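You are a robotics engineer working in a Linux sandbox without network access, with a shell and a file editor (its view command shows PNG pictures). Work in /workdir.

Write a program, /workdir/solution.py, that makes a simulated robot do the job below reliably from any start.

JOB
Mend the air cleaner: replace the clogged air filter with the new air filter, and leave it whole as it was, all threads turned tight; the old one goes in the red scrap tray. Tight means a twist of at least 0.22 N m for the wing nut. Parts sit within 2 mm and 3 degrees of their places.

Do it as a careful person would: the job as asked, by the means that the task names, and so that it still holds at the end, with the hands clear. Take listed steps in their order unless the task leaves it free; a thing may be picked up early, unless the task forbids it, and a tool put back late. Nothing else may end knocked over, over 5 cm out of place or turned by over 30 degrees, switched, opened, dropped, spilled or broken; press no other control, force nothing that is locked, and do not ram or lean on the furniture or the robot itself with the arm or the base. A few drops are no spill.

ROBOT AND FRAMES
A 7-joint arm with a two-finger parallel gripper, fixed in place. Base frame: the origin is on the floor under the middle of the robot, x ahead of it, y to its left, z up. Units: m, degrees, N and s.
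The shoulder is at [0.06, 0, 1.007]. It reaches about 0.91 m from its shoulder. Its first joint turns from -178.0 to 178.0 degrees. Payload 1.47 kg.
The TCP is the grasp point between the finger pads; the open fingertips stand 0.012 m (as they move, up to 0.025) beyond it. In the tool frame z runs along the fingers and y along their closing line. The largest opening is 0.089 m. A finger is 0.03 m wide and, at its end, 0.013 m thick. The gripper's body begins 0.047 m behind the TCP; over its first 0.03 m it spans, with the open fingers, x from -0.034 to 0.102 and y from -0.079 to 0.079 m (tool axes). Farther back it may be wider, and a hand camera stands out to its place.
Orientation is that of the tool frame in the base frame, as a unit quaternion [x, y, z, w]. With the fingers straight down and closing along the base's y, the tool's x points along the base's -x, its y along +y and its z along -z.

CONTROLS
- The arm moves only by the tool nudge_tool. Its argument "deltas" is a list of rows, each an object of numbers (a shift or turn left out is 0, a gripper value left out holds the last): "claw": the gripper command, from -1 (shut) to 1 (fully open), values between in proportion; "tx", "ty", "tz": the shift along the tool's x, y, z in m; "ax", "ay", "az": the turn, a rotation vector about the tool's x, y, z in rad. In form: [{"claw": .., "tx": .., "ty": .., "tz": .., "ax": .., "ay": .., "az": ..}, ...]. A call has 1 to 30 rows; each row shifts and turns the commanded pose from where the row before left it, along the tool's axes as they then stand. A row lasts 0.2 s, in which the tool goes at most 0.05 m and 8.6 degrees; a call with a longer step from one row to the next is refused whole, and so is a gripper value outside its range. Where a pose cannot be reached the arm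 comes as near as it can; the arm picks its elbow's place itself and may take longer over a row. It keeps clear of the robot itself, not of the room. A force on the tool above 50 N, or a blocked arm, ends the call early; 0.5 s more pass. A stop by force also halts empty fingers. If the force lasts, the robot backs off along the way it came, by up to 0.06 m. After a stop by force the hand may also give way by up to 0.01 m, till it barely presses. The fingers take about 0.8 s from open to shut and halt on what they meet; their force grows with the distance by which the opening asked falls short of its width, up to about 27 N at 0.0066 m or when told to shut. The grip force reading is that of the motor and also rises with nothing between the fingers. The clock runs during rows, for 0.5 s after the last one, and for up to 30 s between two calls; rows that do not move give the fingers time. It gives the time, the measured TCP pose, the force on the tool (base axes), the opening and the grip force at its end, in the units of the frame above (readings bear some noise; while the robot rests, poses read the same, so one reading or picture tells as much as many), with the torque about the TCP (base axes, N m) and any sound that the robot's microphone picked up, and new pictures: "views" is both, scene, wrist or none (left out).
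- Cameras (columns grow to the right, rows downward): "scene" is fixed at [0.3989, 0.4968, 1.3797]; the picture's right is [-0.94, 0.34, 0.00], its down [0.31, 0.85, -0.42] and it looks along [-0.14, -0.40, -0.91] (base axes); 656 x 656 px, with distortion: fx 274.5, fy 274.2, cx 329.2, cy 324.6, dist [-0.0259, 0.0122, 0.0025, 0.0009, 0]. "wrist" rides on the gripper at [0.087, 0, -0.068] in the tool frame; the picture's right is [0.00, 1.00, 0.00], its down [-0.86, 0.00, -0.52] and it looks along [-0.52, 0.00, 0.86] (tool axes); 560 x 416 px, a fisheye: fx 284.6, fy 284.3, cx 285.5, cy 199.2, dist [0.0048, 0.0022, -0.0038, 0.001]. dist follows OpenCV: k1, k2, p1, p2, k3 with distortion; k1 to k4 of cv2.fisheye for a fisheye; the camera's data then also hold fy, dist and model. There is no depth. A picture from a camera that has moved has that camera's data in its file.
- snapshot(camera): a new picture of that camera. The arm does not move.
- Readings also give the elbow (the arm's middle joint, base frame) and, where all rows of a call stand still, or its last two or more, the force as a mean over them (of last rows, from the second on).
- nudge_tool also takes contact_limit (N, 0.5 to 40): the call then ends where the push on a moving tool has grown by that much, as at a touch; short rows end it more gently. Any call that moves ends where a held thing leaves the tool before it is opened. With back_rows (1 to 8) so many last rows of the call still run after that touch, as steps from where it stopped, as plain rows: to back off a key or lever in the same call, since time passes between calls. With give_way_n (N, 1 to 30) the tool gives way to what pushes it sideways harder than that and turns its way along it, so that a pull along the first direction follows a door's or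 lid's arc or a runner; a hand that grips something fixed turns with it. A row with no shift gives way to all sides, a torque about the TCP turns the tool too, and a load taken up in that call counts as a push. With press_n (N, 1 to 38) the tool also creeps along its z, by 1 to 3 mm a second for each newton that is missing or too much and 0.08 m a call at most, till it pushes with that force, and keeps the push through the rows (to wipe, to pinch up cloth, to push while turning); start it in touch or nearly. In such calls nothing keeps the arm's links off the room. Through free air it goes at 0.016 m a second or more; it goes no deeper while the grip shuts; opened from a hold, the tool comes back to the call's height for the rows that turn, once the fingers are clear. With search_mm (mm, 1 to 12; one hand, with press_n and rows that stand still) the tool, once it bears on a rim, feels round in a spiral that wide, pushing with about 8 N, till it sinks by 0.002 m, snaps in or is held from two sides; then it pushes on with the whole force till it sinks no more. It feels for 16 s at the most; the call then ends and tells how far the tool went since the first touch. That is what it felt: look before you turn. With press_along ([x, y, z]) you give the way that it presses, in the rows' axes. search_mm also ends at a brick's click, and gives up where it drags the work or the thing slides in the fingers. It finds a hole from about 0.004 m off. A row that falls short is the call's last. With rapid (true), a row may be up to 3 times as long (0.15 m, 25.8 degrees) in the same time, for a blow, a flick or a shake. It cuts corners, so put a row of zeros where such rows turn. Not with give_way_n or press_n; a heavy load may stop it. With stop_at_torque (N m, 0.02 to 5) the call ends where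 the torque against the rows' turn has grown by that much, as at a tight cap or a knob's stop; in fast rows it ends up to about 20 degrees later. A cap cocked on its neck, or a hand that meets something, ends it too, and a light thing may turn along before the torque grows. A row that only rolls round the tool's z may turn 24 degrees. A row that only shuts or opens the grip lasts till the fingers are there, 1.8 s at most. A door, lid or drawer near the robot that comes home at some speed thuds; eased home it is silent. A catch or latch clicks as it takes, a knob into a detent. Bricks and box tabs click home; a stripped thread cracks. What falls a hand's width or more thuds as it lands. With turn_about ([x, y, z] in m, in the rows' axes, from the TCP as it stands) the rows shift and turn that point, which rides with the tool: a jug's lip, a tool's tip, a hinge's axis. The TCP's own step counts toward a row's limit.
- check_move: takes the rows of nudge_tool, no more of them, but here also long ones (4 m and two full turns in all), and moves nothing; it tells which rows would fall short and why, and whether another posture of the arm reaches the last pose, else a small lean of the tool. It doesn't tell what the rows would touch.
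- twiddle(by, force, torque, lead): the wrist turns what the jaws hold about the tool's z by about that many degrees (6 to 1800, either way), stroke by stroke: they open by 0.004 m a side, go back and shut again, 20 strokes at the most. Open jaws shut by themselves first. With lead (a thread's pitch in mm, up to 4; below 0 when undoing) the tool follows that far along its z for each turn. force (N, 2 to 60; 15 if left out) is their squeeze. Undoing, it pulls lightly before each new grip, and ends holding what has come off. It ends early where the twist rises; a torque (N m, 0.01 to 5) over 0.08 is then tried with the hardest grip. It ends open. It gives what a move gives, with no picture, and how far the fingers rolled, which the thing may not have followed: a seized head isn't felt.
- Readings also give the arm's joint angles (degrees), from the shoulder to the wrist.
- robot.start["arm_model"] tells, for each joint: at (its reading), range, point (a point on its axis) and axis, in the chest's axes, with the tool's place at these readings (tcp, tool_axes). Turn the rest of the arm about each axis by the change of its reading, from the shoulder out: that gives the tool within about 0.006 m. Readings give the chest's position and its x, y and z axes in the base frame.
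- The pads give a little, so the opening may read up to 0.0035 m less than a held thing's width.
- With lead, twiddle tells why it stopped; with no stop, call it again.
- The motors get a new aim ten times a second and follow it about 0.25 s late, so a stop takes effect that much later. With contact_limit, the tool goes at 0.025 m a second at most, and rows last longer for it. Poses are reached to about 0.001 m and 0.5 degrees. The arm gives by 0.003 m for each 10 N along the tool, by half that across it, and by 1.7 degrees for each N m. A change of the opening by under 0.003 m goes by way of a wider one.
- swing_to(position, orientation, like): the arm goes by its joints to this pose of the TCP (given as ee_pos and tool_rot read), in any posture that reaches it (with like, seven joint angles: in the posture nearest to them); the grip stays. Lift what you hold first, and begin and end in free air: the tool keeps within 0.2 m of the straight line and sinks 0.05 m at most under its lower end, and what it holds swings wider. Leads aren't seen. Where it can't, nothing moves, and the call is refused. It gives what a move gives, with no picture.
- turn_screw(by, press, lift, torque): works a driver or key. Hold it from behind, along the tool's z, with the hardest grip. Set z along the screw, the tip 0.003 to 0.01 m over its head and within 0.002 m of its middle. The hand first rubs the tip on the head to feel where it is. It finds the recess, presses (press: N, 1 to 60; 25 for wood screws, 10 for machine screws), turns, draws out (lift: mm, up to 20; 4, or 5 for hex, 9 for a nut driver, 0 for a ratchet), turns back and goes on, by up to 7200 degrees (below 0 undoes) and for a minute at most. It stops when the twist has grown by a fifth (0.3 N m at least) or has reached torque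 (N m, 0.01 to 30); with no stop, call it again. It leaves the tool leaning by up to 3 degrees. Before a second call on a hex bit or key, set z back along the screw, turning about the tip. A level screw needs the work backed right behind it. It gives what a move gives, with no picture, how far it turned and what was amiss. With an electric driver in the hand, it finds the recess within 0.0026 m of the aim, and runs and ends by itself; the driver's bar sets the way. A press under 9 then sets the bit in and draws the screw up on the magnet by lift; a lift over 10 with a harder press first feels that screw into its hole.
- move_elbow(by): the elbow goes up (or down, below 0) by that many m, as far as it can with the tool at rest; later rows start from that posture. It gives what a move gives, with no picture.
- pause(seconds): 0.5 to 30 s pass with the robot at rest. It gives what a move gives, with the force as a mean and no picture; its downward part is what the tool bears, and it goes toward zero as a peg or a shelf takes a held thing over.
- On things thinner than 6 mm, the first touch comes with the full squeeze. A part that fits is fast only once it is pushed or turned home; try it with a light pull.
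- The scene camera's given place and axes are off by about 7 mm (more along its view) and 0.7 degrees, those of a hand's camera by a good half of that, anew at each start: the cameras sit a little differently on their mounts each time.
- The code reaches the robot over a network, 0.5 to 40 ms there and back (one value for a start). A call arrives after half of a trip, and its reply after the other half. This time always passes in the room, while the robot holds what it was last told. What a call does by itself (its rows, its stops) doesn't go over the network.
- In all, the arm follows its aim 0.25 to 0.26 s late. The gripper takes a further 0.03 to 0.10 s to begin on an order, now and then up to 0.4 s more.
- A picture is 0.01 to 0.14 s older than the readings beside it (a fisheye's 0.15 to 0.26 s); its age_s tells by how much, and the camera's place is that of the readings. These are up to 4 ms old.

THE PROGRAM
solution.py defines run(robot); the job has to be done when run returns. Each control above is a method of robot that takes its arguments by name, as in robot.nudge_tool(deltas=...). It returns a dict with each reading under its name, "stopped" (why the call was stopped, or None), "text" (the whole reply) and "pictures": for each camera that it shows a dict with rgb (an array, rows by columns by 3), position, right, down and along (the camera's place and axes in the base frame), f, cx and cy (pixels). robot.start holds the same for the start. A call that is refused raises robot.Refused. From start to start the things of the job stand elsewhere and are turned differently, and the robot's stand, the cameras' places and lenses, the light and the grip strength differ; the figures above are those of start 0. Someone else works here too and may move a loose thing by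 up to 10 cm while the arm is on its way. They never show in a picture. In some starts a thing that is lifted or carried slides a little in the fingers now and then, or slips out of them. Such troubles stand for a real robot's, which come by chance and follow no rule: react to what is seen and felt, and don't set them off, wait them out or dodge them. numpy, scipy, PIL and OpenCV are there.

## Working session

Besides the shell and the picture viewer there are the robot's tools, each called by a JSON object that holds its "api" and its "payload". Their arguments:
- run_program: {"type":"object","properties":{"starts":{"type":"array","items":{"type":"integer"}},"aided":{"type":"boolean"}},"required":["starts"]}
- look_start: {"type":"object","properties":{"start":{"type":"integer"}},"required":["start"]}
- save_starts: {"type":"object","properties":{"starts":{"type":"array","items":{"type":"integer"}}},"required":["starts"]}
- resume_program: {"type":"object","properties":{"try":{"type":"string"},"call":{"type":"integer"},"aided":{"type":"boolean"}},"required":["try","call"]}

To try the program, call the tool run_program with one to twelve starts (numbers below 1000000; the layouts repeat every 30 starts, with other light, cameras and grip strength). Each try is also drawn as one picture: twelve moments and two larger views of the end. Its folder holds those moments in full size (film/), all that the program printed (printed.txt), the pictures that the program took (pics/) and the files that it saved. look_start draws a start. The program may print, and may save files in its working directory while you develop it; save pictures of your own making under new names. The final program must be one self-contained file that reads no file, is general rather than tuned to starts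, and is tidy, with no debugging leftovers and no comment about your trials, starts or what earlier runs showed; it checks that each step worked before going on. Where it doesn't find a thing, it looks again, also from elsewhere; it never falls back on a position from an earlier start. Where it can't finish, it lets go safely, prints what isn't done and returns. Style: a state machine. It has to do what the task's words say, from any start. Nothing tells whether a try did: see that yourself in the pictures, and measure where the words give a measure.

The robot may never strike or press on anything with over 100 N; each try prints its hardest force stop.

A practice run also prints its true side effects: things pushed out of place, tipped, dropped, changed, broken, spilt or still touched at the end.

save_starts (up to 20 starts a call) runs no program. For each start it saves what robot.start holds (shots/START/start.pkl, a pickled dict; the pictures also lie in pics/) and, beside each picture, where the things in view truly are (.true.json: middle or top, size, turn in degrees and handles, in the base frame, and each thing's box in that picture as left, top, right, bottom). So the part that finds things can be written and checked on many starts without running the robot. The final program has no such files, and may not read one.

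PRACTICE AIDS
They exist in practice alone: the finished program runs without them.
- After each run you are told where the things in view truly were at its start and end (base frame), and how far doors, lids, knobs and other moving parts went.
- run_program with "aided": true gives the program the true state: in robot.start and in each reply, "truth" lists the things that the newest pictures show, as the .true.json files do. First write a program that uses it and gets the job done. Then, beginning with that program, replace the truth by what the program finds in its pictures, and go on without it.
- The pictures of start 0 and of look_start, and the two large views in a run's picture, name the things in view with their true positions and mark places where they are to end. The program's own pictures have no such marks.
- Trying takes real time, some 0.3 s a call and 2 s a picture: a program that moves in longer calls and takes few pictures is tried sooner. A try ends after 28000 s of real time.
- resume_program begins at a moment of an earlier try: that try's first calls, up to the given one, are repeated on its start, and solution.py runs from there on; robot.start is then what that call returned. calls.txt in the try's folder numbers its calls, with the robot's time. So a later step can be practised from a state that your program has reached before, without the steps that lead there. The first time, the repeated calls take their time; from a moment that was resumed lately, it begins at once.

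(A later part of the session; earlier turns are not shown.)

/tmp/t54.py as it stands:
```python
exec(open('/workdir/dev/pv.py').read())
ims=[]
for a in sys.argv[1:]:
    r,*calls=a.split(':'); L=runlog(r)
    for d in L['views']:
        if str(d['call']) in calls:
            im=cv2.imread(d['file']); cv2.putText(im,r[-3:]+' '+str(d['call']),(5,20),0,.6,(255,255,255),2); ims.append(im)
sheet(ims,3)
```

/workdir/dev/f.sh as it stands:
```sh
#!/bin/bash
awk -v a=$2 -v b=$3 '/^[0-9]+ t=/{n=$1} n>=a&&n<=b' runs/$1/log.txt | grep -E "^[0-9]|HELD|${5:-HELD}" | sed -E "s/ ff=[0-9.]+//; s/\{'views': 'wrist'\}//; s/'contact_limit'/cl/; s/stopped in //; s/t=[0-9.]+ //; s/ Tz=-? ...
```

```bash
cd /workdir; dev/f.sh 039_start107 363 372 150; dev/f.sh 039_start109 378 386 150; grep -B2 "PRINT recover: the fingers struck" runs/039_start96/log.txt runs/039_start100/log.txt -h | grep "STOP" | sed -E 's/t=\S+ \S+ //; s/\{[^}]*\}//' | cut -c1-120; grep -B1 "PRINT start_nut: the fingers struck" -h runs/039_start110/log.txt runs/039_start98/log.txt | grep STOP | sed -n '1p;9p' | cut -c1-170; python3 /tmp/t54.py 039_start96:353 039_start100:406 039_start110:279 039_start98:268 039_start107:374 039_start109:373
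```

```text
363 pick/grasp/settle 3 p=[358.6 431.5 803.5] az=60.9 L=0.1 gap=15.1 F=[-4.3 3.2 1.2] q3=48 q7=18 
364 pick/grasp/settle 3 p=[358.9 431.5 803.3] az=60.8 L=0.1 gap=15.1 F=[-6.4 3.1 3.1] q3=48 q7=18 
365 pick/grasp/feel 8 {cl: 3.0} p=[358.1 431.9 803.3] az=61.0 L=0.2 gap=15.5 F=[-2.6 1.2 -0.1] q3=48 q7=18 STOP row 2: touch
366 withdraw/open 2 p=[353.4 434.5 801.8] az=61.5 L=0.0 gap=28.6 F=[-6.0 4.4 -2.2] q3=48 q7=18 
367 withdraw/rise/feel 6 {cl: 12.0} p=[358.8 431.0 827.7] az=61.0 L=0.3 gap=30.5 F=[-0.1 0.0 -0.2] q3=50 q7=16 
368 withdraw/rise/go/go 6 p=[359.0 430.4 941.7] az=61.0 L=0.3 gap=30.5 F=[0.2 -0.3 0.3] q3=58 q7=8 
369 search/look_round/travel/go/go 6 p=[436.6 379.8 938.9] az=61.0 L=0.2 gap=30.5 F=[0.3 -0.5 0.0] q3=56 q7=-2 
370 search/look_round/travel/go/go 12 p=[432.3 380.2 940.0] az=129.8 L=-0.0 gap=30.5 F=[0.1 0.1 -0.1] q3=69 q7=-64 
371 search/look_round/travel/go/go 6 p=[359.1 428.7 965.6] az=130.3 L=-0.3 gap=30.5 F=[-0.0 0.1 0.2] q3=73 q7=-56 
372 search/look_round/look 1 p=[359.0 428.6 965.4] az=130.3 L=-0.4 gap=30.5 F=[-0.1 0.0 0.0] q3=73 q7=-56 
378 rescue/travel/go/go 25 p=[504.3 -463.9 939.8] az=49.6 L=-10.4 gap=51.9 F=[-0.1 0.0 0.2] q3=-0 q7=-89 
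379 rescue/travel/go/go 6 p=[578.0 -389.1 942.6] az=49.9 L=-9.8 gap=51.9 F=[0.3 0.4 0.1] q3=2 q7=-80 
380 rescue/travel/feel 23 {cl: 5.0} p=[574.8 -390.5 827.3] az=49.9 L=-9.8 gap=51.9 F=[-0.1 -0.6 -0.5] q3=1 q7=-78 
381 rescue/settle/go 3 p=[576.2 -390.2 828.2] az=49.8 L=-10.4 gap=51.9 F=[0.2 0.1 -0.1] q3=1 q7=-77 
382 rescue/feel 22 {cl: 2.0} p=[569.6 -396.9 768.6] az=49.8 L=-9.9 gap=51.9 F=[-0.2 0.6 1.0] q3=1 q7=-77 STOP row 22: touch
383 rescue/shut 3 p=[570.9 -394.0 768.5] az=49.9 L=-9.8 gap=3.1 F=[0.9 1.9 1.6] q3=1 q7=-77 
384 rescue/lift/rise/feel 6 {cl: 12.0} p=[570.7 -393.8 792.7] az=50.0 L=-9.7 gap=3.1 F=[2.9 2.0 -1.0] q3=1 q7=-78 
385 rescue/lift/rise/go/go 6 p=[569.2 -397.1 907.2] az=49.7 L=-9.9 gap=3.1 F=[-0.3 0.2 0.1] q3=1 q7=-80 
386 rescue/lift/check_hold/look 1 p=[569.2 -397.1 907.0] az=49.7 L=-9.9 gap=3.1 F=[0.1 0.3 -0.1] q3=1 q7=-80 
 HELD wing nut [-23.4 0.5 15.2] yaw 51.0 tilt 4
363 22  p=[666.5 227.9 775.9] az=126.3 L=10.0 gap=52.1 ff=0.0 F=[0.3 0.4 1.1] Tz=0.02 q3=22 q7=-104 STOP stopped in row 
379 22  p=[655.4 244.5 795.7] az=-36.8 L=15.3 gap=52.0 ff=0.0 F=[-0.2 -0.6 0.4] Tz=-0.02 q3=-9 q7=71 STOP stopped in row
397 22  p=[656.4 245.9 795.7] az=-37.5 L=14.9 gap=52.0 ff=0.2 F=[-0.1 -1.0 0.4] Tz=-0.03 q3=-10 q7=71 STOP stopped in ro
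413 22  p=[653.9 241.9 796.6] az=-36.6 L=15.3 gap=52.0 ff=0.0 F=[0.3 -0.8 0.9] Tz=0.02 q3=-11 q7=70 STOP stopped in row 
430 22  p=[666.3 227.2 775.6] az=128.6 L=9.6 gap=52.0 ff=0.2 F=[0.1 -0.3 0.6] Tz=-0.01 q3=22 q7=-106 STOP stopped in row
447 22  p=[653.5 241.7 796.5] az=-36.6 L=15.1 gap=52.2 ff=0.0 F=[-0.9 -0.2 0.1] Tz=-0.02 q3=-10 q7=71 STOP stopped in ro
464 22  p=[666.0 227.5 776.7] az=128.6 L=9.9 gap=52.1 ff=0.1 F=[-1.8 2.5 -0.8] Tz=-0.06 q3=23 q7=-106 STOP stopped in ro
481 22  p=[653.0 243.2 795.6] az=-35.6 L=14.8 gap=52.0 ff=0.2 F=[-1.0 0.4 0.3] Tz=-0.05 q3=-9 q7=70 STOP stopped in row 
414 22  p=[588.4 263.0 796.8] az=-59.3 L=14.7 gap=51.6 ff=0.7 F=[-0.2 -0.8 0.6] Tz=0.02 q3=-11 q7=98 STOP stopped in row
431 22  p=[606.1 245.7 784.6] az=134.7 L=15.1 gap=51.9 ff=0.2 F=[-0.3 0.0 1.3] Tz=-0.03 q3=24 q7=-113 STOP stopped in ro
447 22  p=[588.6 264.0 796.6] az=-61.2 L=14.9 gap=52.0 ff=0.0 F=[-0.1 -0.3 -0.1] Tz=0.04 q3=-9 q7=101 STOP stopped in ro
464 22  p=[606.6 245.7 784.2] az=134.0 L=15.2 gap=51.6 ff=0.0 F=[-0.2 -0.8 -0.1] Tz=0.0 q3=26 q7=-112 STOP stopped in ro
481 22  p=[589.0 264.0 796.8] az=-60.3 L=14.9 gap=51.6 ff=0.2 F=[-0.1 1.5 0.9] Tz=-0.01 q3=-8 q7=101 STOP stopped in row
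499 22  p=[606.1 259.7 772.7] az=164.7 L=10.3 gap=52.0 ff=0.1 F=[-0.6 -0.3 1.0] Tz=-0.03 q3=28 q7=-132 STOP stopped in r
517 22  p=[588.3 263.6 796.7] az=-59.2 L=14.9 gap=51.2 ff=0.5 F=[-0.9 -0.8 0.8] Tz=0.0 q3=-7 q7=100 STOP stopped in row 
535 22  p=[605.6 246.2 784.1] az=134.8 L=14.8 gap=51.7 ff=0.0 F=[-1.0 -0.2 0.0] Tz=-0.02 q3=27 q7=-111 STOP stopped in r
270 t=450.4 start_nut/pick/grasp/feel 8 {'contact_limit': 3.0} p=[622.3 -183.1 797.2] az=-2.1 L=0.5 gap=16.1 ff=0.0 F=[0.0 -0.2 1.2] Tz=0.02 q3=-2 q7=-17 STOP stopped in 
259 t=435.9 start_nut/pick/grasp/feel 8 {'contact_limit': 3.0} p=[392.6 -535.1 797.1] az=-11.3 L=-0.1 gap=16.1 ff=0.1 F=[0.0 -0.9 1.1] Tz=-0.02 q3=-4 q7=-49 STOP stopped 
```

View /tmp/m.png

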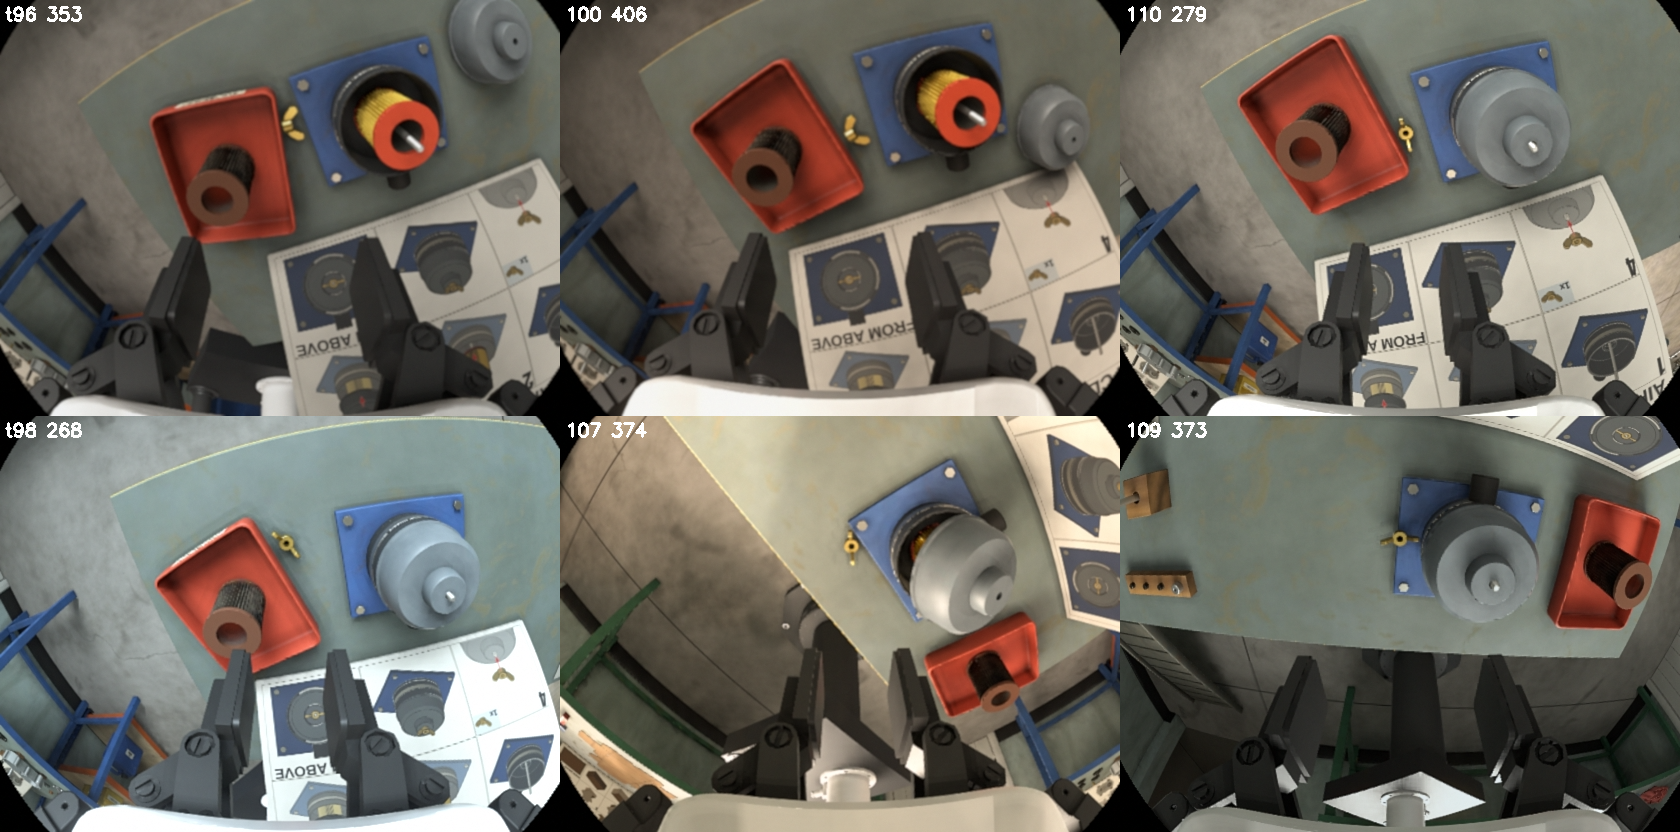

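```bash
cd /workdir; wc -l src/*; cat src/60_hands.py
```

```text
   23 src/00_head.py
  193 src/10_geom.py
  123 src/15_fit.py
  100 src/17_parts.py
  114 src/20_find.py
   86 src/25_fallen.py
  111 src/30_bench.py
  200 src/50_arm.py
  449 src/60_hands.py
  357 src/70_job.py
 1756 total


# ---------------------------------------------------------------- handling the parts

AZIMUTHS = np.arange(0.0, 360.0, 15.0)
LEANS = (0, 5, -5, 10, -10, 15, 20, 25, 30, 35, 40, 45, 50)
WIDE_LEANS = np.arange(-55.0, 81.0, 5.0)
SEARCH = [np.zeros(3)] + [radius * heading(deg) for radius, gap in ((0.0015, 60), (0.003, 45)) for deg in range(0, 360, gap)]


@dataclass
class Hold:
    """A part in the fingers."""

    kind: Kind
    grip: Grip
    foot: np.ndarray            # in the tool's axes
    lean: float                 # that of the hand when the part is upright
    fallen: bool = False        # taken up as it lay
    again: float = None         # where it is only moved: the hand's turn to the grasp that will stand it up
    bias: np.ndarray = 0.0      # the camera's error in foot and lean

    def base(self, lean):
        """The point under the part's middle and level with its lowest point, in the tool's axes, at a lean of the hand."""
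        upright, up = down(0, self.lean), down(0, lean)[2]
        corners = (np.vstack(self.kind.solids) - self.kind.middle) @ upright
        return self.foot + self.kind.middle @ upright + up * (corners @ up).min()


def comfort(clear):
    """What the room around the hand is worth."""
    return np.minimum(clear, 0.025) + 3 * np.minimum(clear, 0.008)


def cramp(clear):
    """What it costs that the middle of the arm's links comes so near to something."""
    return np.where(clear > FOREARM_R - 0.015, 2 * np.maximum(FOREARM_R + 0.005 - clear, 0), np.inf)


def count_near(places, poses):
    return sum(np.linalg.norm((places - point)[..., :2], axis=-1) < 0.035 for point, _ in poses)


class Handler:
    """Finds, picks, carries, sets down and inserts the parts around the cleaner."""

    def __init__(self, arm, axis, bench):
        self.arm, self.axis, self.bench = arm, axis, bench
        self.places = {}
        self.hold = None
        self.tried = []         # the poses at the grasps and the free places that have not led on

    def note(self, kind, pose):
        self.places[kind] = pose
        self.bench.put(kind, kind.solids, pose)

    def review(self, view, but=None):
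        """Follows the things on the bench that someone has moved, and tells whether there were any."""
        moved = False
        for kind, pose in list(self.places.items()):
            if kind is not but and kind in self.bench.things:
                seen = find_part(kind, view, self.bench, pose, 0.16)
                if seen is not None:
                    self.note(kind, seen)
                    moved |= flat(seen, pose) > 0.012
        return moved

    def stance(self, kind, feet, bonus=0.0, azimuths=AZIMUTHS):
        """Of these places and azimuths, the one that leaves the hand most room with least lean: foot, az, lean."""
        arm, hold, room = self.arm, self.hold, self.bench.room(self.bench.heights(kind))
        hand = np.vstack([PALM, finger_points((hold.grip if hold else kind.grip).opening)])
        over, bonus = at(self.axis, CARRY_Z), np.broadcast_to(bonus, len(feet))
        fallen = hold is not None and hold.fallen

        def ease(tcp, az, lean):
            return comfort(room(tcp[:, None] + hand @ down(az, lean).T).min(1)) - cramp(room(arm.links(tcp, az, lean)).min(1))

        if fallen:
            leans = sorted((kind.toll(hold.lean, lean), lean) for lean in WIDE_LEANS)
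        else:
            leans = [(0.0, hold.lean)] if hold else [(abs(lean) * (0.01 if kind is WING_NUT else 0.0006), lean) for lean in LEANS]
        best = (-np.inf, None)
        for (cost, lean), az in product(leans, azimuths):
            tcp = self.tcp_for(feet, az, lean) if hold else feet + kind.grip.offset(az, lean)
            poses = [(tcp, az, lean)]
            if fallen and hold.again is not None:
                poses += [(feet + 0.026 * UP + 0.02 * heading(then), then, -5) for then in az + hold.again + np.array([-10, 10])]
            roll = arm.roll_at(tcp, az)
            score = bonus - cost - 0.00003 * abs(roll) - 0.0005 * max(abs(lean) - 35, 0) * abs(np.sin(np.radians(roll)))
            fine = (score + comfort(1.0) > best[0]) & (tcp[:, 2] + (PALM @ down(az, lean)[2]).min() > BENCH_Z + 0.006)
            for pose in poses:
                fine &= (abs(arm.roll_at(*pose[:2])) <= MAX_ROLL) & (arm.span(*pose) <= EASY_SPAN)
            if kind is not WING_NUT and not fallen:
                fine &= (abs(arm.roll_at(over, az)) <= MAX_ROLL) & (abs(arm.roll_at(over, az) - roll) < 90)
                fine &= arm.span(over, az, lean) <= FULL_SPAN
            if fine.any():
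                score = score[fine] + np.min([ease(points[fine], *angles) for points, *angles in poses], 0)
                if score.max() > best[0]:
                    best = (score.max(), (feet[fine][np.argmax(score)], az, lean))
        if best[1] is None:
            raise Trouble(f"the hand cannot get at a place for the {kind.name}")
        return best[1]

    def parking(self, kind):
        """A free place that is near the cleaner and in easy reach, with nothing else under the way to it."""
        spots, margins = self.bench.free_spots(kind.radius, kind)
        if not len(spots):
            raise Trouble(f"no room for the {kind.name}")
        far = np.linalg.norm((spots - self.axis)[:, :2], axis=1)
        strain = np.maximum(self.arm.span(spots + kind.grip.offset(0, 0), 0, 0) - EASY_SPAN + 0.015, 0)
        may_roll = kind is not WING_NUT and self.hold and self.hold.fallen
        margins = np.minimum(margins, 0.07 if may_roll else 0.02) - 0.05 * count_near(spots, self.tried)
        for other in {NEW_FILTER, LID, SCRAP_TRAY} & set(self.bench.things) - {kind}:
            way = self.axis + np.linspace(0, 1, 15)[:, None, None] * (spots - self.axis)
            passing = np.linalg.norm((way - self.places[other])[..., :2], axis=-1).min(0)
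            margins -= 0.4 * np.maximum(kind.radius + other.radius - passing, 0)
        upright = kind is WING_NUT and self.hold.again is None
        return self.stance(kind, spots, margins - 0.04 * far - (3.0 if upright else 0.2) * strain)

    def cruise(self):
        """The height at which the hand crosses the bench; low with the nut, which would bounce away if it fell."""
        if self.hold and self.hold.kind is WING_NUT:
            return NUT_CARRY_Z
        return CARRY_Z + (0.025 if self.hold and self.hold.fallen else 0.0)

    def in_front(self, point, z):
        """A point at that height, brought forward from the board to the cleaner's line."""
        back = self.bench.grid.rot[:, 1]
        return at(point - back * max((at(point, 0) - self.axis) @ back, 0.0), z)

    def go(self, point, az, lean):
        self.keep()
        self.arm.go(self.arm.within_reach(point, az, lean), az, lean)

    def rise(self):
        """Goes up, warily until the fingers are clear of what is around them."""
        arm = self.arm
        clear = max(arm.pos[2] + 0.025, STUD_TOP + 0.03 if flat(arm.pos, self.axis) < 0.04 else 0.0)
        if arm.pos[2] < STUD_TOP + 0.05 and arm.feel(at(arm.pos, clear), arm.az, arm.lean, 12.0, step=0.005):
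            raise Trouble("the hand is held back")
        if arm.pos[2] < self.cruise() - 0.005:
            self.go(at(arm.pos, self.cruise()), arm.az, arm.lean)

    def travel(self, point, az, lean):
        """Goes up, across with little lean and warily down to a point. Wide turns are made away from the board."""
        arm, z = self.arm, self.cruise()
        if flat(point, arm.pos) > 0.015 or abs(arm.turn_to(point, az)) > 25 or abs(lean - arm.lean) > 3:
            self.rise()
            slight = np.clip(lean, -30, 35)
            if abs(arm.lean) > 37:
                self.go(arm.pos, arm.az, np.clip(arm.lean, -30, 35))
            if abs(arm.turn_to(point, az)) > 25:
                place = self.in_front(max(arm.pos, point, key=lambda end: flat(end, self.axis)) if self.hold else self.axis, z)
                if flat(arm.pos, place) > 0.03:
                    self.go(place, arm.az, arm.lean)
                self.go(place, az, slight)
            for leg in sorted({slight, lean}, key=abs):
                self.go(at(point, max(z, point[2])), az, leg)
        self.keep()
        if point[2] < min(arm.pos[2], z) - 0.01:
            if abs(lean) > 22:
                arm.call("move_elbow", by=0.2)
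            if arm.feel(point, az, lean, 5.0, step=0.005):
                raise Trouble("something is in the hand's way")
        elif np.linalg.norm(point - arm.pos) > 0.003 or abs(wrap(az - arm.az)) > 2:
            arm.go(point, az, lean)

    def view_from(self, place):
        """A picture from over a place, the hand turned the way that has room."""
        point = self.in_front(at(place, 0), self.cruise())
        az = self.arm.az if abs(self.arm.roll_at(point, self.arm.az)) < 100 else self.arm.bearing(point)
        lean = self.arm.least_lean(point, az)
        self.travel(self.arm.within_reach(point, az, lean), az, lean)
        return self.check_hold() if self.hold else self.arm.look()

    def lookouts(self, kind):
        """The place where a thing last was, then places along the bench."""
        along = self.bench.grid.rot[:, 0]
        last = [at(self.places[kind], 0)] if kind in self.places else []
        return last + [self.axis + shift * along for shift in (-0.12, 0.12, 0.0, -0.26, 0.3)]

    def locate(self, kind):
        """Looks for a thing that stands on the bench."""
        for place in self.lookouts(kind):
            pose = find_part(kind, self.view_from(place), self.bench, place, 0.25)
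            if pose is not None:
                self.note(kind, pose)
                return pose
        raise Trouble(f"the {kind.name} does not stand in sight")

    def look_round(self, place):
        """Pictures of a place from three sides."""
        arm, views = self.arm, []
        point = self.in_front(place, CARRY_Z + 0.025)
        for roll in sorted((-75, 0, 75), reverse=bool(arm.roll_at(arm.pos, arm.az) > 0)):
            az = arm.bearing(point) - roll
            lean = arm.least_lean(point, az)
            (self.go if views else self.travel)(arm.within_reach(point, az, lean), az, lean)
            views.append(arm.look())
        return views

    def search(self, kind):
        """Looks for a lost part, however it lies; gives its turn, its foot and whether it stands on the bench."""
        for place in self.lookouts(kind):
            for _ in range(2):
                views = self.look_round(place)
                self.review(views[1], kind)
                pose = find_standing(kind, views, self.bench, place)
                if pose is not None and not count_near(pose, self.tried[-1:]):
                    self.note(kind, pose)
                    return turn(UP, pose[2]), at(pose, BENCH_Z), True
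                rot, foot, merit = find_fallen(kind, views, self.bench, place)
                near, place = flat(foot + rot @ kind.middle, place) < 0.06, foot + rot @ kind.middle
                if merit > 0.4 and near:
                    self.places[kind] = place
                    return rot, foot, False
                if merit < 0.2:
                    break
        raise Trouble(f"the {kind.name} is not in sight")

    def pick(self, kind):
        """Picks a standing part off the bench, looking again on the way down."""
        arm, pose = self.arm, self.places[kind]
        for attempt in range(6):
            azimuths = pose[2] + np.array([0.0, 180.0]) if kind is WING_NUT else AZIMUTHS
            foot, az, lean = self.stance(kind, at(pose, BENCH_Z)[None], azimuths=azimuths)
            for height in (0.11, 0.045):
                self.travel(arm.within_reach(foot + kind.grip.offset(az, lean) + height * UP, az, lean), az, lean)
                view = arm.look()
                seen = find_part(kind, view, self.bench, pose, 0.15)
                if seen is None:
                    pose = self.locate(kind)
                    break
                turned_by = wrap(seen[2] - az, 180) if kind is WING_NUT else 0
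                moved, pose, foot = flat(seen, pose), seen, at(seen, BENCH_Z)
                self.note(kind, pose)
                if moved > 0.012 or abs(turned_by) > 12 or (height > 0.1 and attempt < 2 and self.review(view, kind)):
                    break
                az += turned_by
            else:
                return self.grasp(kind, foot, az, lean)
        self.tried.append((at(pose, BENCH_Z), arm.rot))
        raise Trouble(f"the {kind.name} does not stay in place")

    def grasp(self, kind, foot, az, lean):
        """Takes a standing part by its usual grip and lifts it."""
        arm, grip = self.arm, kind.grip
        tcp = foot + grip.offset(az, lean)
        self.tried.append((tcp, down(az, lean)))
        self.travel(tcp + 0.04 * UP, az, lean)
        arm.open(grip.opening)
        arm.settle(tcp + 0.028 * UP, az, lean, 0.001)
        if arm.feel(tcp, az, lean, 3.0, step=0.004):
            raise Trouble(f"the fingers struck something at the {kind.name}")
        arm.settle(tcp, az, lean)
        arm.shut()
        if abs(arm.gap - grip.width) > min(0.004, 0.6 * grip.width):
            raise Trouble(f"the fingers did not close on the {kind.name}")
        self.hold = Hold(kind, grip, arm.rot.T @ (foot - arm.pos) * [1, 0, 1], arm.lean)
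        self.tried.clear()
        self.bench.things.pop(kind, None)
        seen = self.sight_hold(arm.look())
        if seen is not None:
            self.hold.bias = seen - [*self.hold.foot, self.hold.lean]
        self.lift()

    def ways_to_hold(self, kind, rot, foot):
        """The grasps of a fallen part, each as its cost, its hold and the hand's point, azimuth and lean."""
        axis = rot[:, 2]
        first = azimuth(axis if abs(axis[2]) < 0.9 or kind is not WING_NUT else rot[:, 0])
        ends = [(axis, foot)] + [(-axis, foot + FILTER_H * axis)] * (kind.traces is FILTER)
        for (axis, foot), grip, az in product(ends, kind.grips, first + AZIMUTHS):
            closing = down(az)[:, 1]
            cosine = min(abs(closing @ (axis if grip.across is None else rot[:, grip.across])), 1.0)
            misfit = np.degrees(np.arcsin(cosine) if grip.across is None else np.arccos(cosine))
            tilt = np.degrees(np.arctan2(axis @ heading(az), axis[2]))
            for lean in WIDE_LEANS[WIDE_LEANS <= 55] if misfit <= grip.misfit else ():
                against = wrap(lean + tilt)
                if grip.leans[0] <= abs(against) <= grip.leans[1]:
                    height, pad = grip.meeting(against)
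                    if misfit < 25:
                        upright, again, toll = against, None, min(kind.toll(against, after) for after in range(-30, 61, 5))
                    else:
                        upright, again, toll = lean, azimuth(axis) - az, 0.11
                    hold = Hold(kind, grip, pad - height * down(0, upright)[2], upright, True, again)
                    cost, tcp = LEAN_COST * lean ** 2 + 0.0005 * misfit + toll, foot + height * axis - down(az, lean) @ pad
                    for aside in (0.0, -0.004, 0.004):
                        yield cost + 3 * abs(aside), hold, tcp + aside * closing, az, lean

    def rescue(self, kind, rot, foot):
        """Takes up a fallen part by the grasp that has most room and lets it be stood up best."""
        arm, room = self.arm, self.bench.room(self.bench.heights(kind))

        def clear(points):
            return np.minimum(room(points), points[..., 2] - BENCH_Z)

        def worth(cost, hold, tcp, az, lean):
            hand = down(az, lean)
            path = tcp - np.array([0.0, 0.03, 0.065])[:, None, None] * hand[:, 2]
            if abs(arm.roll_at(tcp, az)) > MAX_ROLL or arm.span(tcp, az, lean) > FULL_SPAN:
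                return -np.inf
            palm, fingers = clear(path + PALM @ hand.T).min(), clear(path + finger_points(hold.grip.opening) @ hand.T)
            if palm < 0.003 or fingers.min() < -0.006:
                return -np.inf
            tried = sum(np.linalg.norm(tcp - point) < 0.015 and np.trace(hand.T @ turned_to) > 2.85 for point, turned_to in self.tried)
            cost += 0.05 * tried + cramp(clear(arm.links(tcp, az, lean)).min()) + 4 * np.maximum(-fingers, 0).sum()
            return comfort(palm) + 10 * min(fingers.min(), 0.003) - cost

        score, hold, tcp, az, lean = max(((worth(*way), *way[1:]) for way in self.ways_to_hold(kind, rot, foot)), key=lambda way: way[0])
        if score == -np.inf:
            raise Cramped(f"the hand cannot get at the {kind.name}")
        self.tried.append((tcp, down(az, lean)))
        ready = tcp - 0.065 * down(az, lean)[:, 2]
        arm.open(hold.grip.opening)
        self.travel(ready, az, lean)
        arm.settle(ready, az, lean, 0.001)
        if arm.feel(tcp, az, lean, 2.0, step=0.003) and np.linalg.norm(arm.pos - tcp) > 0.006:
            arm.feel(ready, az, lean, 10.0, step=0.005)
            raise Cramped(f"the fingers struck something at the {kind.name}")
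        arm.shut()
        self.hold = hold
        self.bench.things.pop(kind, None)
        self.lift()

    def holding(self):
        return self.hold is not None and self.arm.gap > 0.4 * self.hold.grip.width

    def keep(self):
        if self.hold and not self.holding():
            raise Slip(f"the {self.hold.kind.name} is not in the fingers")

    def sight_hold(self, view):
        """The foot and the lean of the held part as its outline gives them, or None."""
        arm, hold = self.arm, self.hold
        if hold.kind is WING_NUT or hold.fallen:
            return None

        def place(values, *_):
            return arm.rot @ down(0, values[3]).T, arm.pos + arm.rot @ values[:3]

        for slide in (0, 0.01, 0.02):
            guess = np.r_[hold.foot - slide * arm.rot[2], hold.lean] + hold.bias
            values, agrees = fit(place, [(view, hold.kind.traces)], guess, [0.004, 0.001, 0.004, 4], (10, 6, 3, 2))
            if agrees > hold.kind.least:
                return values
        return None

    def check_hold(self):
        """Makes sure that the part is still in the fingers and follows a slide; gives the picture."""
        arm, hold = self.arm, self.hold
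        view = arm.look()
        self.keep()
        seen = self.sight_hold(view)
        if seen is not None:
            seen -= hold.bias
            if np.linalg.norm(seen[:3] - hold.foot) > 0.0012 or abs(seen[3] - hold.lean) > 1.5:
                hold.foot, hold.lean = seen[:3] * [1, 0, 1], seen[3]
        view.fingers += [solid @ (arm.rot @ down(0, hold.lean).T).T + self.foot() for solid in hold.kind.solids]
        return view

    def lift(self):
        self.rise()
        self.check_hold()

    def tcp_for(self, foot, az, lean=None):
        lean = self.hold.lean if lean is None else lean
        return foot - down(az, lean) @ self.hold.base(lean)

    def foot(self):
        return self.arm.pos + self.arm.rot @ self.hold.foot

    def carry(self, foot, az, lean):
        """Brings the held part over a point; gives a picture."""
        tcp = self.tcp_for(foot, az, lean)
        self.travel(self.arm.within_reach(at(tcp, max(tcp[2], self.cruise())), az, lean), az, lean)
        return self.check_hold()

    def release(self):
        arm, hold = self.arm, self.hold
        self.places[hold.kind], self.hold = self.foot(), None
        arm.open(max(hold.grip.opening, 0.02))
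        if hold.grip.beside:
            arm.feel(arm.pos - 0.07 * arm.rot[:, 2], arm.az, arm.lean, 10.0, step=0.005)
        self.rise()

    def lower(self):
        """Goes straight down until something bears the held part."""
        arm = self.arm
        if abs(arm.lean) > 37:
            self.travel(at(arm.pos, self.cruise()), arm.az, np.clip(arm.lean, -30, 35))
        arm.feel(at(arm.pos, self.tcp_for(at(arm.pos, BENCH_Z - 0.01), arm.az, arm.lean)[2]), arm.az, arm.lean, 2.0, step=0.004)

    def withdraw(self):
        """Opens the fingers a little and takes the hand up."""
        if self.hold:
            self.places[self.hold.kind], self.hold = self.foot(), None
        self.arm.open(min(self.arm.gap + 0.015, FULL_GAP))
        self.rise()

    def set_down(self, foot, az, lean):
        """Lowers the held part until it bears, and lets go."""
        arm, name = self.arm, self.hold.kind.name
        self.travel(self.tcp_for(foot + 0.025 * UP, az, lean), az, lean)
        self.check_hold()
        lean = lean if self.hold.fallen else self.hold.lean
        tcp = self.tcp_for(foot, az, lean)
        if not arm.feel(tcp - 0.02 * UP, az, lean, 2.0):
            raise Trouble(f"the {name} did not touch down")
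        if arm.pos[2] > tcp[2] + 0.015:
            raise Trouble(f"something is in the way of the {name}")
        self.release()

    def park(self):
        """Sets the held part down on a free place of the bench; gives that place."""
        for _ in range(4):
            foot, az, lean = self.parking(self.hold.kind)
            if not self.review(self.carry(foot, az, lean)):
                break
        self.tried.append((foot, down(az, lean)))
        self.set_down(foot, az, lean)
        self.tried.pop()
        return np.array([foot[0], foot[1], az])

    def scrap(self):
        """Sets the held part down in the middle of the tray."""
        for _ in range(4):
            foot, az, lean = self.stance(self.hold.kind, at(self.places[SCRAP_TRAY], TRAY_FLOOR)[None])
            seen = find_part(SCRAP_TRAY, self.carry(foot, az, lean), self.bench, foot, 0.2)
            self.note(SCRAP_TRAY, self.locate(SCRAP_TRAY) if seen is None else seen)
            if flat(self.places[SCRAP_TRAY], foot) < 0.012:
                return self.set_down(foot, az, lean)
        raise Trouble("the scrap tray does not stay in place")

    def insert(self):
        """Lowers the held part over the stud to its seat, feeling round for the way in, and lets go."""
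        arm, az, kind = self.arm, self.arm.az, self.hold.kind
        self.carry(at(self.axis, STUD_TOP + 0.02), az, self.hold.lean)
        arm.settle(self.tcp_for(at(self.axis, STUD_TOP + 0.02), az), az, self.hold.lean, 0.002)
        if arm.feel(self.tcp_for(at(self.axis, kind.seat + 0.028), az), az, self.hold.lean, 4.0, step=0.005):
            raise Trouble(f"the {kind.name} caught on the stud")
        for offset in SEARCH:
            self.check_hold()
            arm.settle(self.tcp_for(at(self.axis + offset, kind.seat + 0.024), az), az, self.hold.lean)
            arm.feel(self.tcp_for(at(self.axis + offset, kind.seat - 0.004), az), az, self.hold.lean, 4.0)
            self.check_hold()
            if self.foot()[2] < kind.seat + 0.003:
                return self.release()
            arm.go(arm.pos + 0.012 * UP)
        raise Trouble(f"the {kind.name} does not go down on its seat")
```

```bash
cd /workdir; cat src/70_job.py
```

```text
# ---------------------------------------------------------------- the job

UNDO, DO_UP = -1, 1
STROKE_END = 90.0
ON_HUB, PINCH_GAP = 0.0342, 0.008
NEXT_STEP = {
    (OLD_FILTER, LID, WING_NUT): "unscrew",
    (OLD_FILTER, LID): "remove_cover",
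    (OLD_FILTER,): "scrap_old",
    (): "fit_filter",
    (NEW_FILTER,): "fit_cover",
    (NEW_FILTER, LID): "start_nut",
    (NEW_FILTER, LID, WING_NUT): "tighten",
}


class Job:
    """The state machine: each state is a method that does one step, checks it and names the next."""

    def __init__(self, robot):
        self.robot, self.arm = robot, Arm(robot)
        self.cleaner = self.tray = self.hands = None
        self.views = []
        self.stack = (OLD_FILTER, LID, WING_NUT)
        self.part = None
        self.tight_z = None
        self.nut_left = False   # it has fallen beside the cleaner and waits until the cover is off

    def run(self):
        state, visits, troubles = "survey", Counter(), Counter()
        while state != "done":
            visits[state] += 1
            if visits[state] > 48 or max(troubles.values(), default=0) > 7:
                names = ", ".join(kind.name for kind in self.stack) or "nothing"
                print(f"Not done: stopped at the step '{state}'. On the cleaner: {names}.")
                return
            try:
                state = getattr(self, state)()
            except (Trouble, self.robot.Refused) as trouble:
                print(f"{state}: {trouble}")
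                troubles[self.stack, self.part, str(trouble)] += 1
                if self.hands:
                    self.let_go(isinstance(trouble, Slip))
                state = "recover" if self.part else state
        print("The air cleaner is mended.")

    def let_go(self, slipped):
        """Puts down what the fingers hold, on a free place or else where it is, and takes the hand up."""
        hands = self.hands
        for step in (hands.lift, hands.park, hands.lower, hands.withdraw):
            try:
                if step == hands.withdraw or (hands.holding() and not slipped):
                    step()
            except (Trouble, self.robot.Refused) as trouble:
                print(f"{step.__name__}: {trouble}")
                slipped = isinstance(trouble, Slip)

    def restack(self, stack):
        """Records what is on the cleaner and gives the step that follows from it."""
        self.stack = stack
        parts = [solid + (kind.seat - BENCH_Z) * UP for kind in stack for solid in kind.solids]
        self.hands.bench.put("cleaner", BASE + parts, self.cleaner)
        return NEXT_STEP[stack]

    def take_on(self, kind):
        """Makes a part the one in work; it no longer counts as being on the cleaner."""
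        self.part = kind
        self.hands.places.setdefault(kind, self.hands.axis)
        self.restack(tuple(other for other in self.stack if other is not kind))

    def survey(self):
        """Finds the scrap tray with the scene camera, and the cleaner beside it with the hand's camera."""
        arm = self.arm
        scene = View(self.robot.snapshot(camera="scene")["pictures"]["scene"])
        guesses = [place for score, place, _ in find_trays(scene, arm.shoulder, 0.95, 3)
                   if score > 0.35 and 0.3 < flat(place, arm.shoulder) < 0.9]
        guesses += [arm.shoulder + 0.55 * heading(deg) for deg in (0, 40, 80, 120, -40, -80, -120)]
        arm.go(at(arm.pos, max(arm.pos[2], 1.12)))
        for guess in guesses:
            bearing = arm.bearing(guess)
            arm.swing(arm.within_reach(at(guess, 1.10) - 0.055 * heading(bearing), bearing, 22), bearing, 22)
            self.views = [arm.look()]
            score, tray, yaw = find_trays(self.views[0], guess, 0.4)[0]
            self.cleaner = find_cleaner(self.views[0], tray) if score > 0.6 else None
            if self.cleaner is not None:
                self.tray = np.array([tray[0], tray[1], yaw])
                return "measure"
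        raise Trouble("the air cleaner is not in sight")

    def measure(self):
        """Looks at the cleaner from all round, which fixes its axis and how the camera sits on the hand."""
        arm, views = self.arm, []
        for z, roll in ((1.02, 0), (0.96, 130), (0.90, 90), (0.90, 0), (0.90, -90), (0.96, -130)):
            point, az = at(self.cleaner, z), arm.bearing(self.cleaner) - roll
            lean = arm.least_lean(point, az)
            arm.go(arm.within_reach(point, az, lean), az, lean)
            views.append(arm.look())

        def place(values, view, part):
            view.remount(values[:6])
            return turn(UP, values[8 if part is PLATE else 9]), at(values[6:8], BENCH_Z if part is PLATE else WING_NUT.seat)

        spread = [0.004] * 3 + [0.007] * 3 + [0.01, 0.01, 5, 10]
        rough, _ = fit(place, [(view, PLATE) for view in views], [0] * 6 + [*self.cleaner, 0], spread, (12, 6, 3))
        nut = best_standing(views[3], NUT, [[*rough[6:8], yaw] for yaw in range(0, 180, 30)], WING_NUT.seat, 0.4)
        if nut is None:
            raise Trouble("the wing nut does not show on the cleaner")
        sights = [(view, part) for view in views for part in (PLATE, NUT)]
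        values, agrees = fit(place, sights, [*rough[:9], nut[2]], spread, (5, 3, 2, 2))
        if agrees < 0.6:
            raise Trouble("the views of the cleaner do not agree")
        arm.mount, self.cleaner = values[:6], values[6:9]
        self.views += views
        for view in self.views:
            view.remount(arm.mount)
        return "chart"

    def chart(self):
        """Charts the bench from the views so far, with the tray and the new filter on it."""
        axis = at(self.cleaner, 0)
        bench = Bench(axis, self.cleaner[2])
        self.hands = Handler(self.arm, axis, bench)
        self.hands.note(SCRAP_TRAY, self.tray)
        for view in self.views[:2]:
            self.hands.review(view)
        self.restack(self.stack)
        bench.chart(self.views)
        for view in self.views[1:]:
            pose = find_part(NEW_FILTER, view, bench, axis, 0.4)
            if pose is not None:
                self.hands.note(NEW_FILTER, pose)
                break
        else:
            self.hands.locate(NEW_FILTER)
        bench.chart(self.views)
        return "unscrew"

    def nut_on_stud(self):
        """The height and the wings' azimuth of the nut on the stud, or None. Glare may call for a second look."""
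        arm, axis = self.arm, self.hands.axis
        first = np.clip(arm.roll_at(axis, arm.az), -MAX_ROLL, MAX_ROLL)
        for roll in (first, first - np.copysign(70, first)):
            self.hands.travel(at(axis, 0.915), arm.bearing(axis) - roll, 0)
            if arm.gap < 0.04:
                arm.open(0.05)
            seen = find_on_axis(WING_NUT, arm.look(), axis)
            if seen is not None:
                return seen
        return None

    def pinch_nut(self, sense):
        """Pinches the wings of the nut on the stud, the wrist at the start of a stroke; gives the TCP's height."""
        arm, axis = self.arm, self.hands.axis
        seen = self.nut_on_stud()
        if seen is None:
            raise Trouble("the wing nut is not on the stud")
        z, wings = seen
        az = arm.bearing(axis) - sense * (wrap(sense * arm.roll_at(axis, wings) + 50, 180) - 50)
        arm.go(at(axis, 0.915), az, 0)
        arm.open(PINCH_GAP)
        arm.settle(at(axis, z + ON_HUB + 0.012), az, 0)
        met = arm.feel(at(axis, z + ON_HUB - 0.004), az, 0, 2.0, step=0.001)
        if not met or abs(arm.pos[2] - z - ON_HUB) > 0.003:
            raise Trouble("the fingertips did not come down on the nut's hub")
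        height = arm.pos[2] + 0.001
        self.regrip(height, az)
        return height

    def regrip(self, height, az):
        self.arm.settle(at(self.hands.axis, height), az, 0, 0.0006)
        self.arm.shut()
        if abs(self.arm.gap - BY_WINGS.width) > 0.002:
            raise Trouble("the fingers did not close on the nut's wings")

    def next_stroke(self, sense, height):
        """Lets go of the wings, rolls back by half a turn and pinches them again."""
        az = self.arm.az + 180 * sense
        self.arm.open(0.05)
        self.arm.roll(-180 * sense)
        self.regrip(height, az)

    def stroke_left(self, sense):
        return STROKE_END - sense * self.arm.roll_at(self.hands.axis, self.arm.az)

    def nut_is_caught(self):
        """Tries the pinched nut with a light pull."""
        arm, start = self.arm, self.arm.pos[2]
        for pulls in range(1, 7):
            arm.rows([{"tz": -0.0015}])
            if arm.weight() > 3.0:
                arm.rows([{"tz": 0.0015 * pulls}])
                return True
            if arm.pos[2] > start + 0.003:
                break
        return False

    def unscrew(self):
        arm, hands = self.arm, self.hands
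        self.take_on(WING_NUT)
        height = self.pinch_nut(UNDO)
        self.tight_z = self.tight_z or height
        for strokes in range(24):
            if height > self.tight_z + 0.004 and not self.nut_is_caught():
                hands.hold = Hold(WING_NUT, BY_WINGS, np.array([0, 0, ON_HUB + 0.001]), 0.0)
                hands.lift()
                hands.note(WING_NUT, hands.park())
                return "remove_cover"
            if strokes:
                self.next_stroke(UNDO, height)
            stroke, near_end = self.stroke_left(UNDO), height > self.tight_z + 0.003
            stopped = arm.roll(-stroke, stop_at_torque=0.25) if near_end else arm.roll(-stroke)
            if not near_end and (stopped or arm.gap > BY_WINGS.width + 0.003):
                raise Trouble("the wings slipped in the fingers")
            height += PITCH * (stroke - self.stroke_left(UNDO)) / 360
        raise Trouble("the wing nut does not come off")

    def is_seated(self, kind):
        """Whether a picture shows the part in its place on the cleaner."""
        if kind is WING_NUT:
            return self.nut_on_stud() is not None
        seen = find_on_axis(kind, self.hands.view_from(self.hands.axis), self.hands.axis)
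        return seen is not None and abs(seen[0] - kind.seat) < 0.0035

    def is_scrapped(self, rot, foot):
        """Whether the clogged filter, lying so, is wholly in the tray."""
        tray = self.hands.places[SCRAP_TRAY]
        corners = (BARREL @ rot.T + foot - at(tray, TRAY_FLOOR)) @ turn(UP, tray[2])
        return corners[:, 2].min() < 0.007 and (abs(corners[:, :2]) < [TRAY_X + 0.003, TRAY_Y + 0.003]).all()

    def remove_cover(self):
        hands = self.hands
        self.take_on(LID)
        if not self.is_seated(LID):
            raise Trouble("the cover is not on its seat")
        _, az, lean = hands.parking(LID)
        hands.grasp(LID, at(hands.axis, LID.seat), az, lean)
        hands.note(LID, hands.park())
        return NEXT_STEP[self.stack]

    def scrap_old(self):
        hands = self.hands
        self.take_on(OLD_FILTER)
        if not self.is_seated(OLD_FILTER):
            raise Trouble("the clogged filter is not on its seat")
        _, az, lean = hands.stance(OLD_FILTER, at(hands.places[SCRAP_TRAY], TRAY_FLOOR)[None])
        hands.grasp(OLD_FILTER, at(hands.axis, OLD_FILTER.seat), az, lean)
        hands.scrap()
        view = self.arm.look()
        hands.bench.mark(OLD_FILTER, view)
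        if view.sample(view.marks, ring(0.022, FILTER_H)[0] + hands.places[OLD_FILTER]).mean() < 0.4:
            raise Trouble("the clogged filter does not stand where it was set down")
        return self.scrapped()

    def scrapped(self):
        self.hands.bench.put("scrap", [turned((0.04, 0), (0.04, 0.076))], self.hands.places[OLD_FILTER])
        return "fit_filter"

    def fit_part(self, kind):
        if self.nut_left:
            self.part, self.nut_left = WING_NUT, False
            return "recover"
        self.take_on(kind)
        self.hands.pick(kind)
        self.hands.insert()
        return self.restack(self.stack + (kind,))

    def fit_filter(self):
        return self.fit_part(NEW_FILTER)

    def fit_cover(self):
        return self.fit_part(LID)

    def start_nut(self):
        arm, hands = self.arm, self.hands
        self.take_on(WING_NUT)
        hands.pick(WING_NUT)
        if abs(hands.hold.lean) > 2:
            raise Trouble("the wing nut must be taken anew with the hand upright")
        az = arm.bearing(hands.axis) + 140
        hands.carry(at(hands.axis, STUD_TOP), az, 0)
        hands.travel(hands.tcp_for(at(hands.axis, STUD_TOP + 0.015), az), az, 0)
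        for offset in SEARCH[:7]:
            hands.check_hold()
            arm.settle(hands.tcp_for(at(hands.axis + offset, STUD_TOP + 0.009), az), az, 0)
            if not arm.feel(hands.tcp_for(at(hands.axis + offset, STUD_TOP - 0.004), az), az, 0, 2.0, step=0.001):
                raise Trouble("the wing nut did not meet the stud")
            arm.rows([{"tz": 0.001}])
            arm.roll(280, step=12, stop_at_torque=0.2)
            if self.nut_is_caught():
                hands.release()
                return self.restack(self.stack + (WING_NUT,))
            arm.go(arm.pos + 0.008 * UP)
        raise Trouble("the wing nut does not take the thread")

    def tighten(self):
        arm = self.arm
        height = self.pinch_nut(DO_UP)
        for _ in range(24):
            stroke = self.stroke_left(DO_UP)
            while self.stroke_left(DO_UP) > 5:
                step = 22.5 if height > self.tight_z + 0.0015 else 8
                if not arm.roll(self.stroke_left(DO_UP), step, stop_at_torque=0.2):
                    break
                if self.snug():
                    arm.open(0.03)
                    return "inspect"
            height = max(height - PITCH * stroke / 360, self.tight_z)
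            self.next_stroke(DO_UP, height)
        raise Trouble("the wing nut does not get tight")

    def snug(self):
        """Turns on by small steps while the nut resists, and tells whether it became tight."""
        arm = self.arm
        for steps in range(1, 11):
            arm.roll(5)
            twist = arm.twist()
            if twist > TIGHT:
                return True
            if twist < 0.1 and steps >= 3:
                break
        return False

    def inspect(self):
        seen = self.nut_on_stud()
        if seen is None or seen[0] > WING_NUT.seat + 0.002:
            raise Trouble("the wing nut is not down on the cover")
        self.hands.rise()
        return "done"

    def recover(self):
        """Finds out where the part in work is, and takes it up and sets it right if it has fallen."""
        hands, kind = self.hands, self.part
        self.take_on(kind)
        hands.bench.things.pop(kind, None)
        if flat(hands.places[kind], hands.axis) < 0.08 and self.is_seated(kind):
            return self.restack(self.stack + (kind,))
        rot, foot, stands = hands.search(kind)
        if kind is OLD_FILTER and self.is_scrapped(rot, foot):
            return self.scrapped()
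        if kind is not OLD_FILTER and stands:
            return NEXT_STEP[self.stack]
        try:
            hands.rescue(kind, rot, foot)
        except Cramped:
            if LID not in self.stack or flat(foot, hands.axis) > 0.14 or foot[2] > LID.seat:
                raise
            hands.note(kind, at(foot, 0))
            self.nut_left = True
            return "remove_cover"
        (hands.scrap if kind is OLD_FILTER else hands.park)()
        return "recover"


def run(robot):
    Job(robot).run()
```

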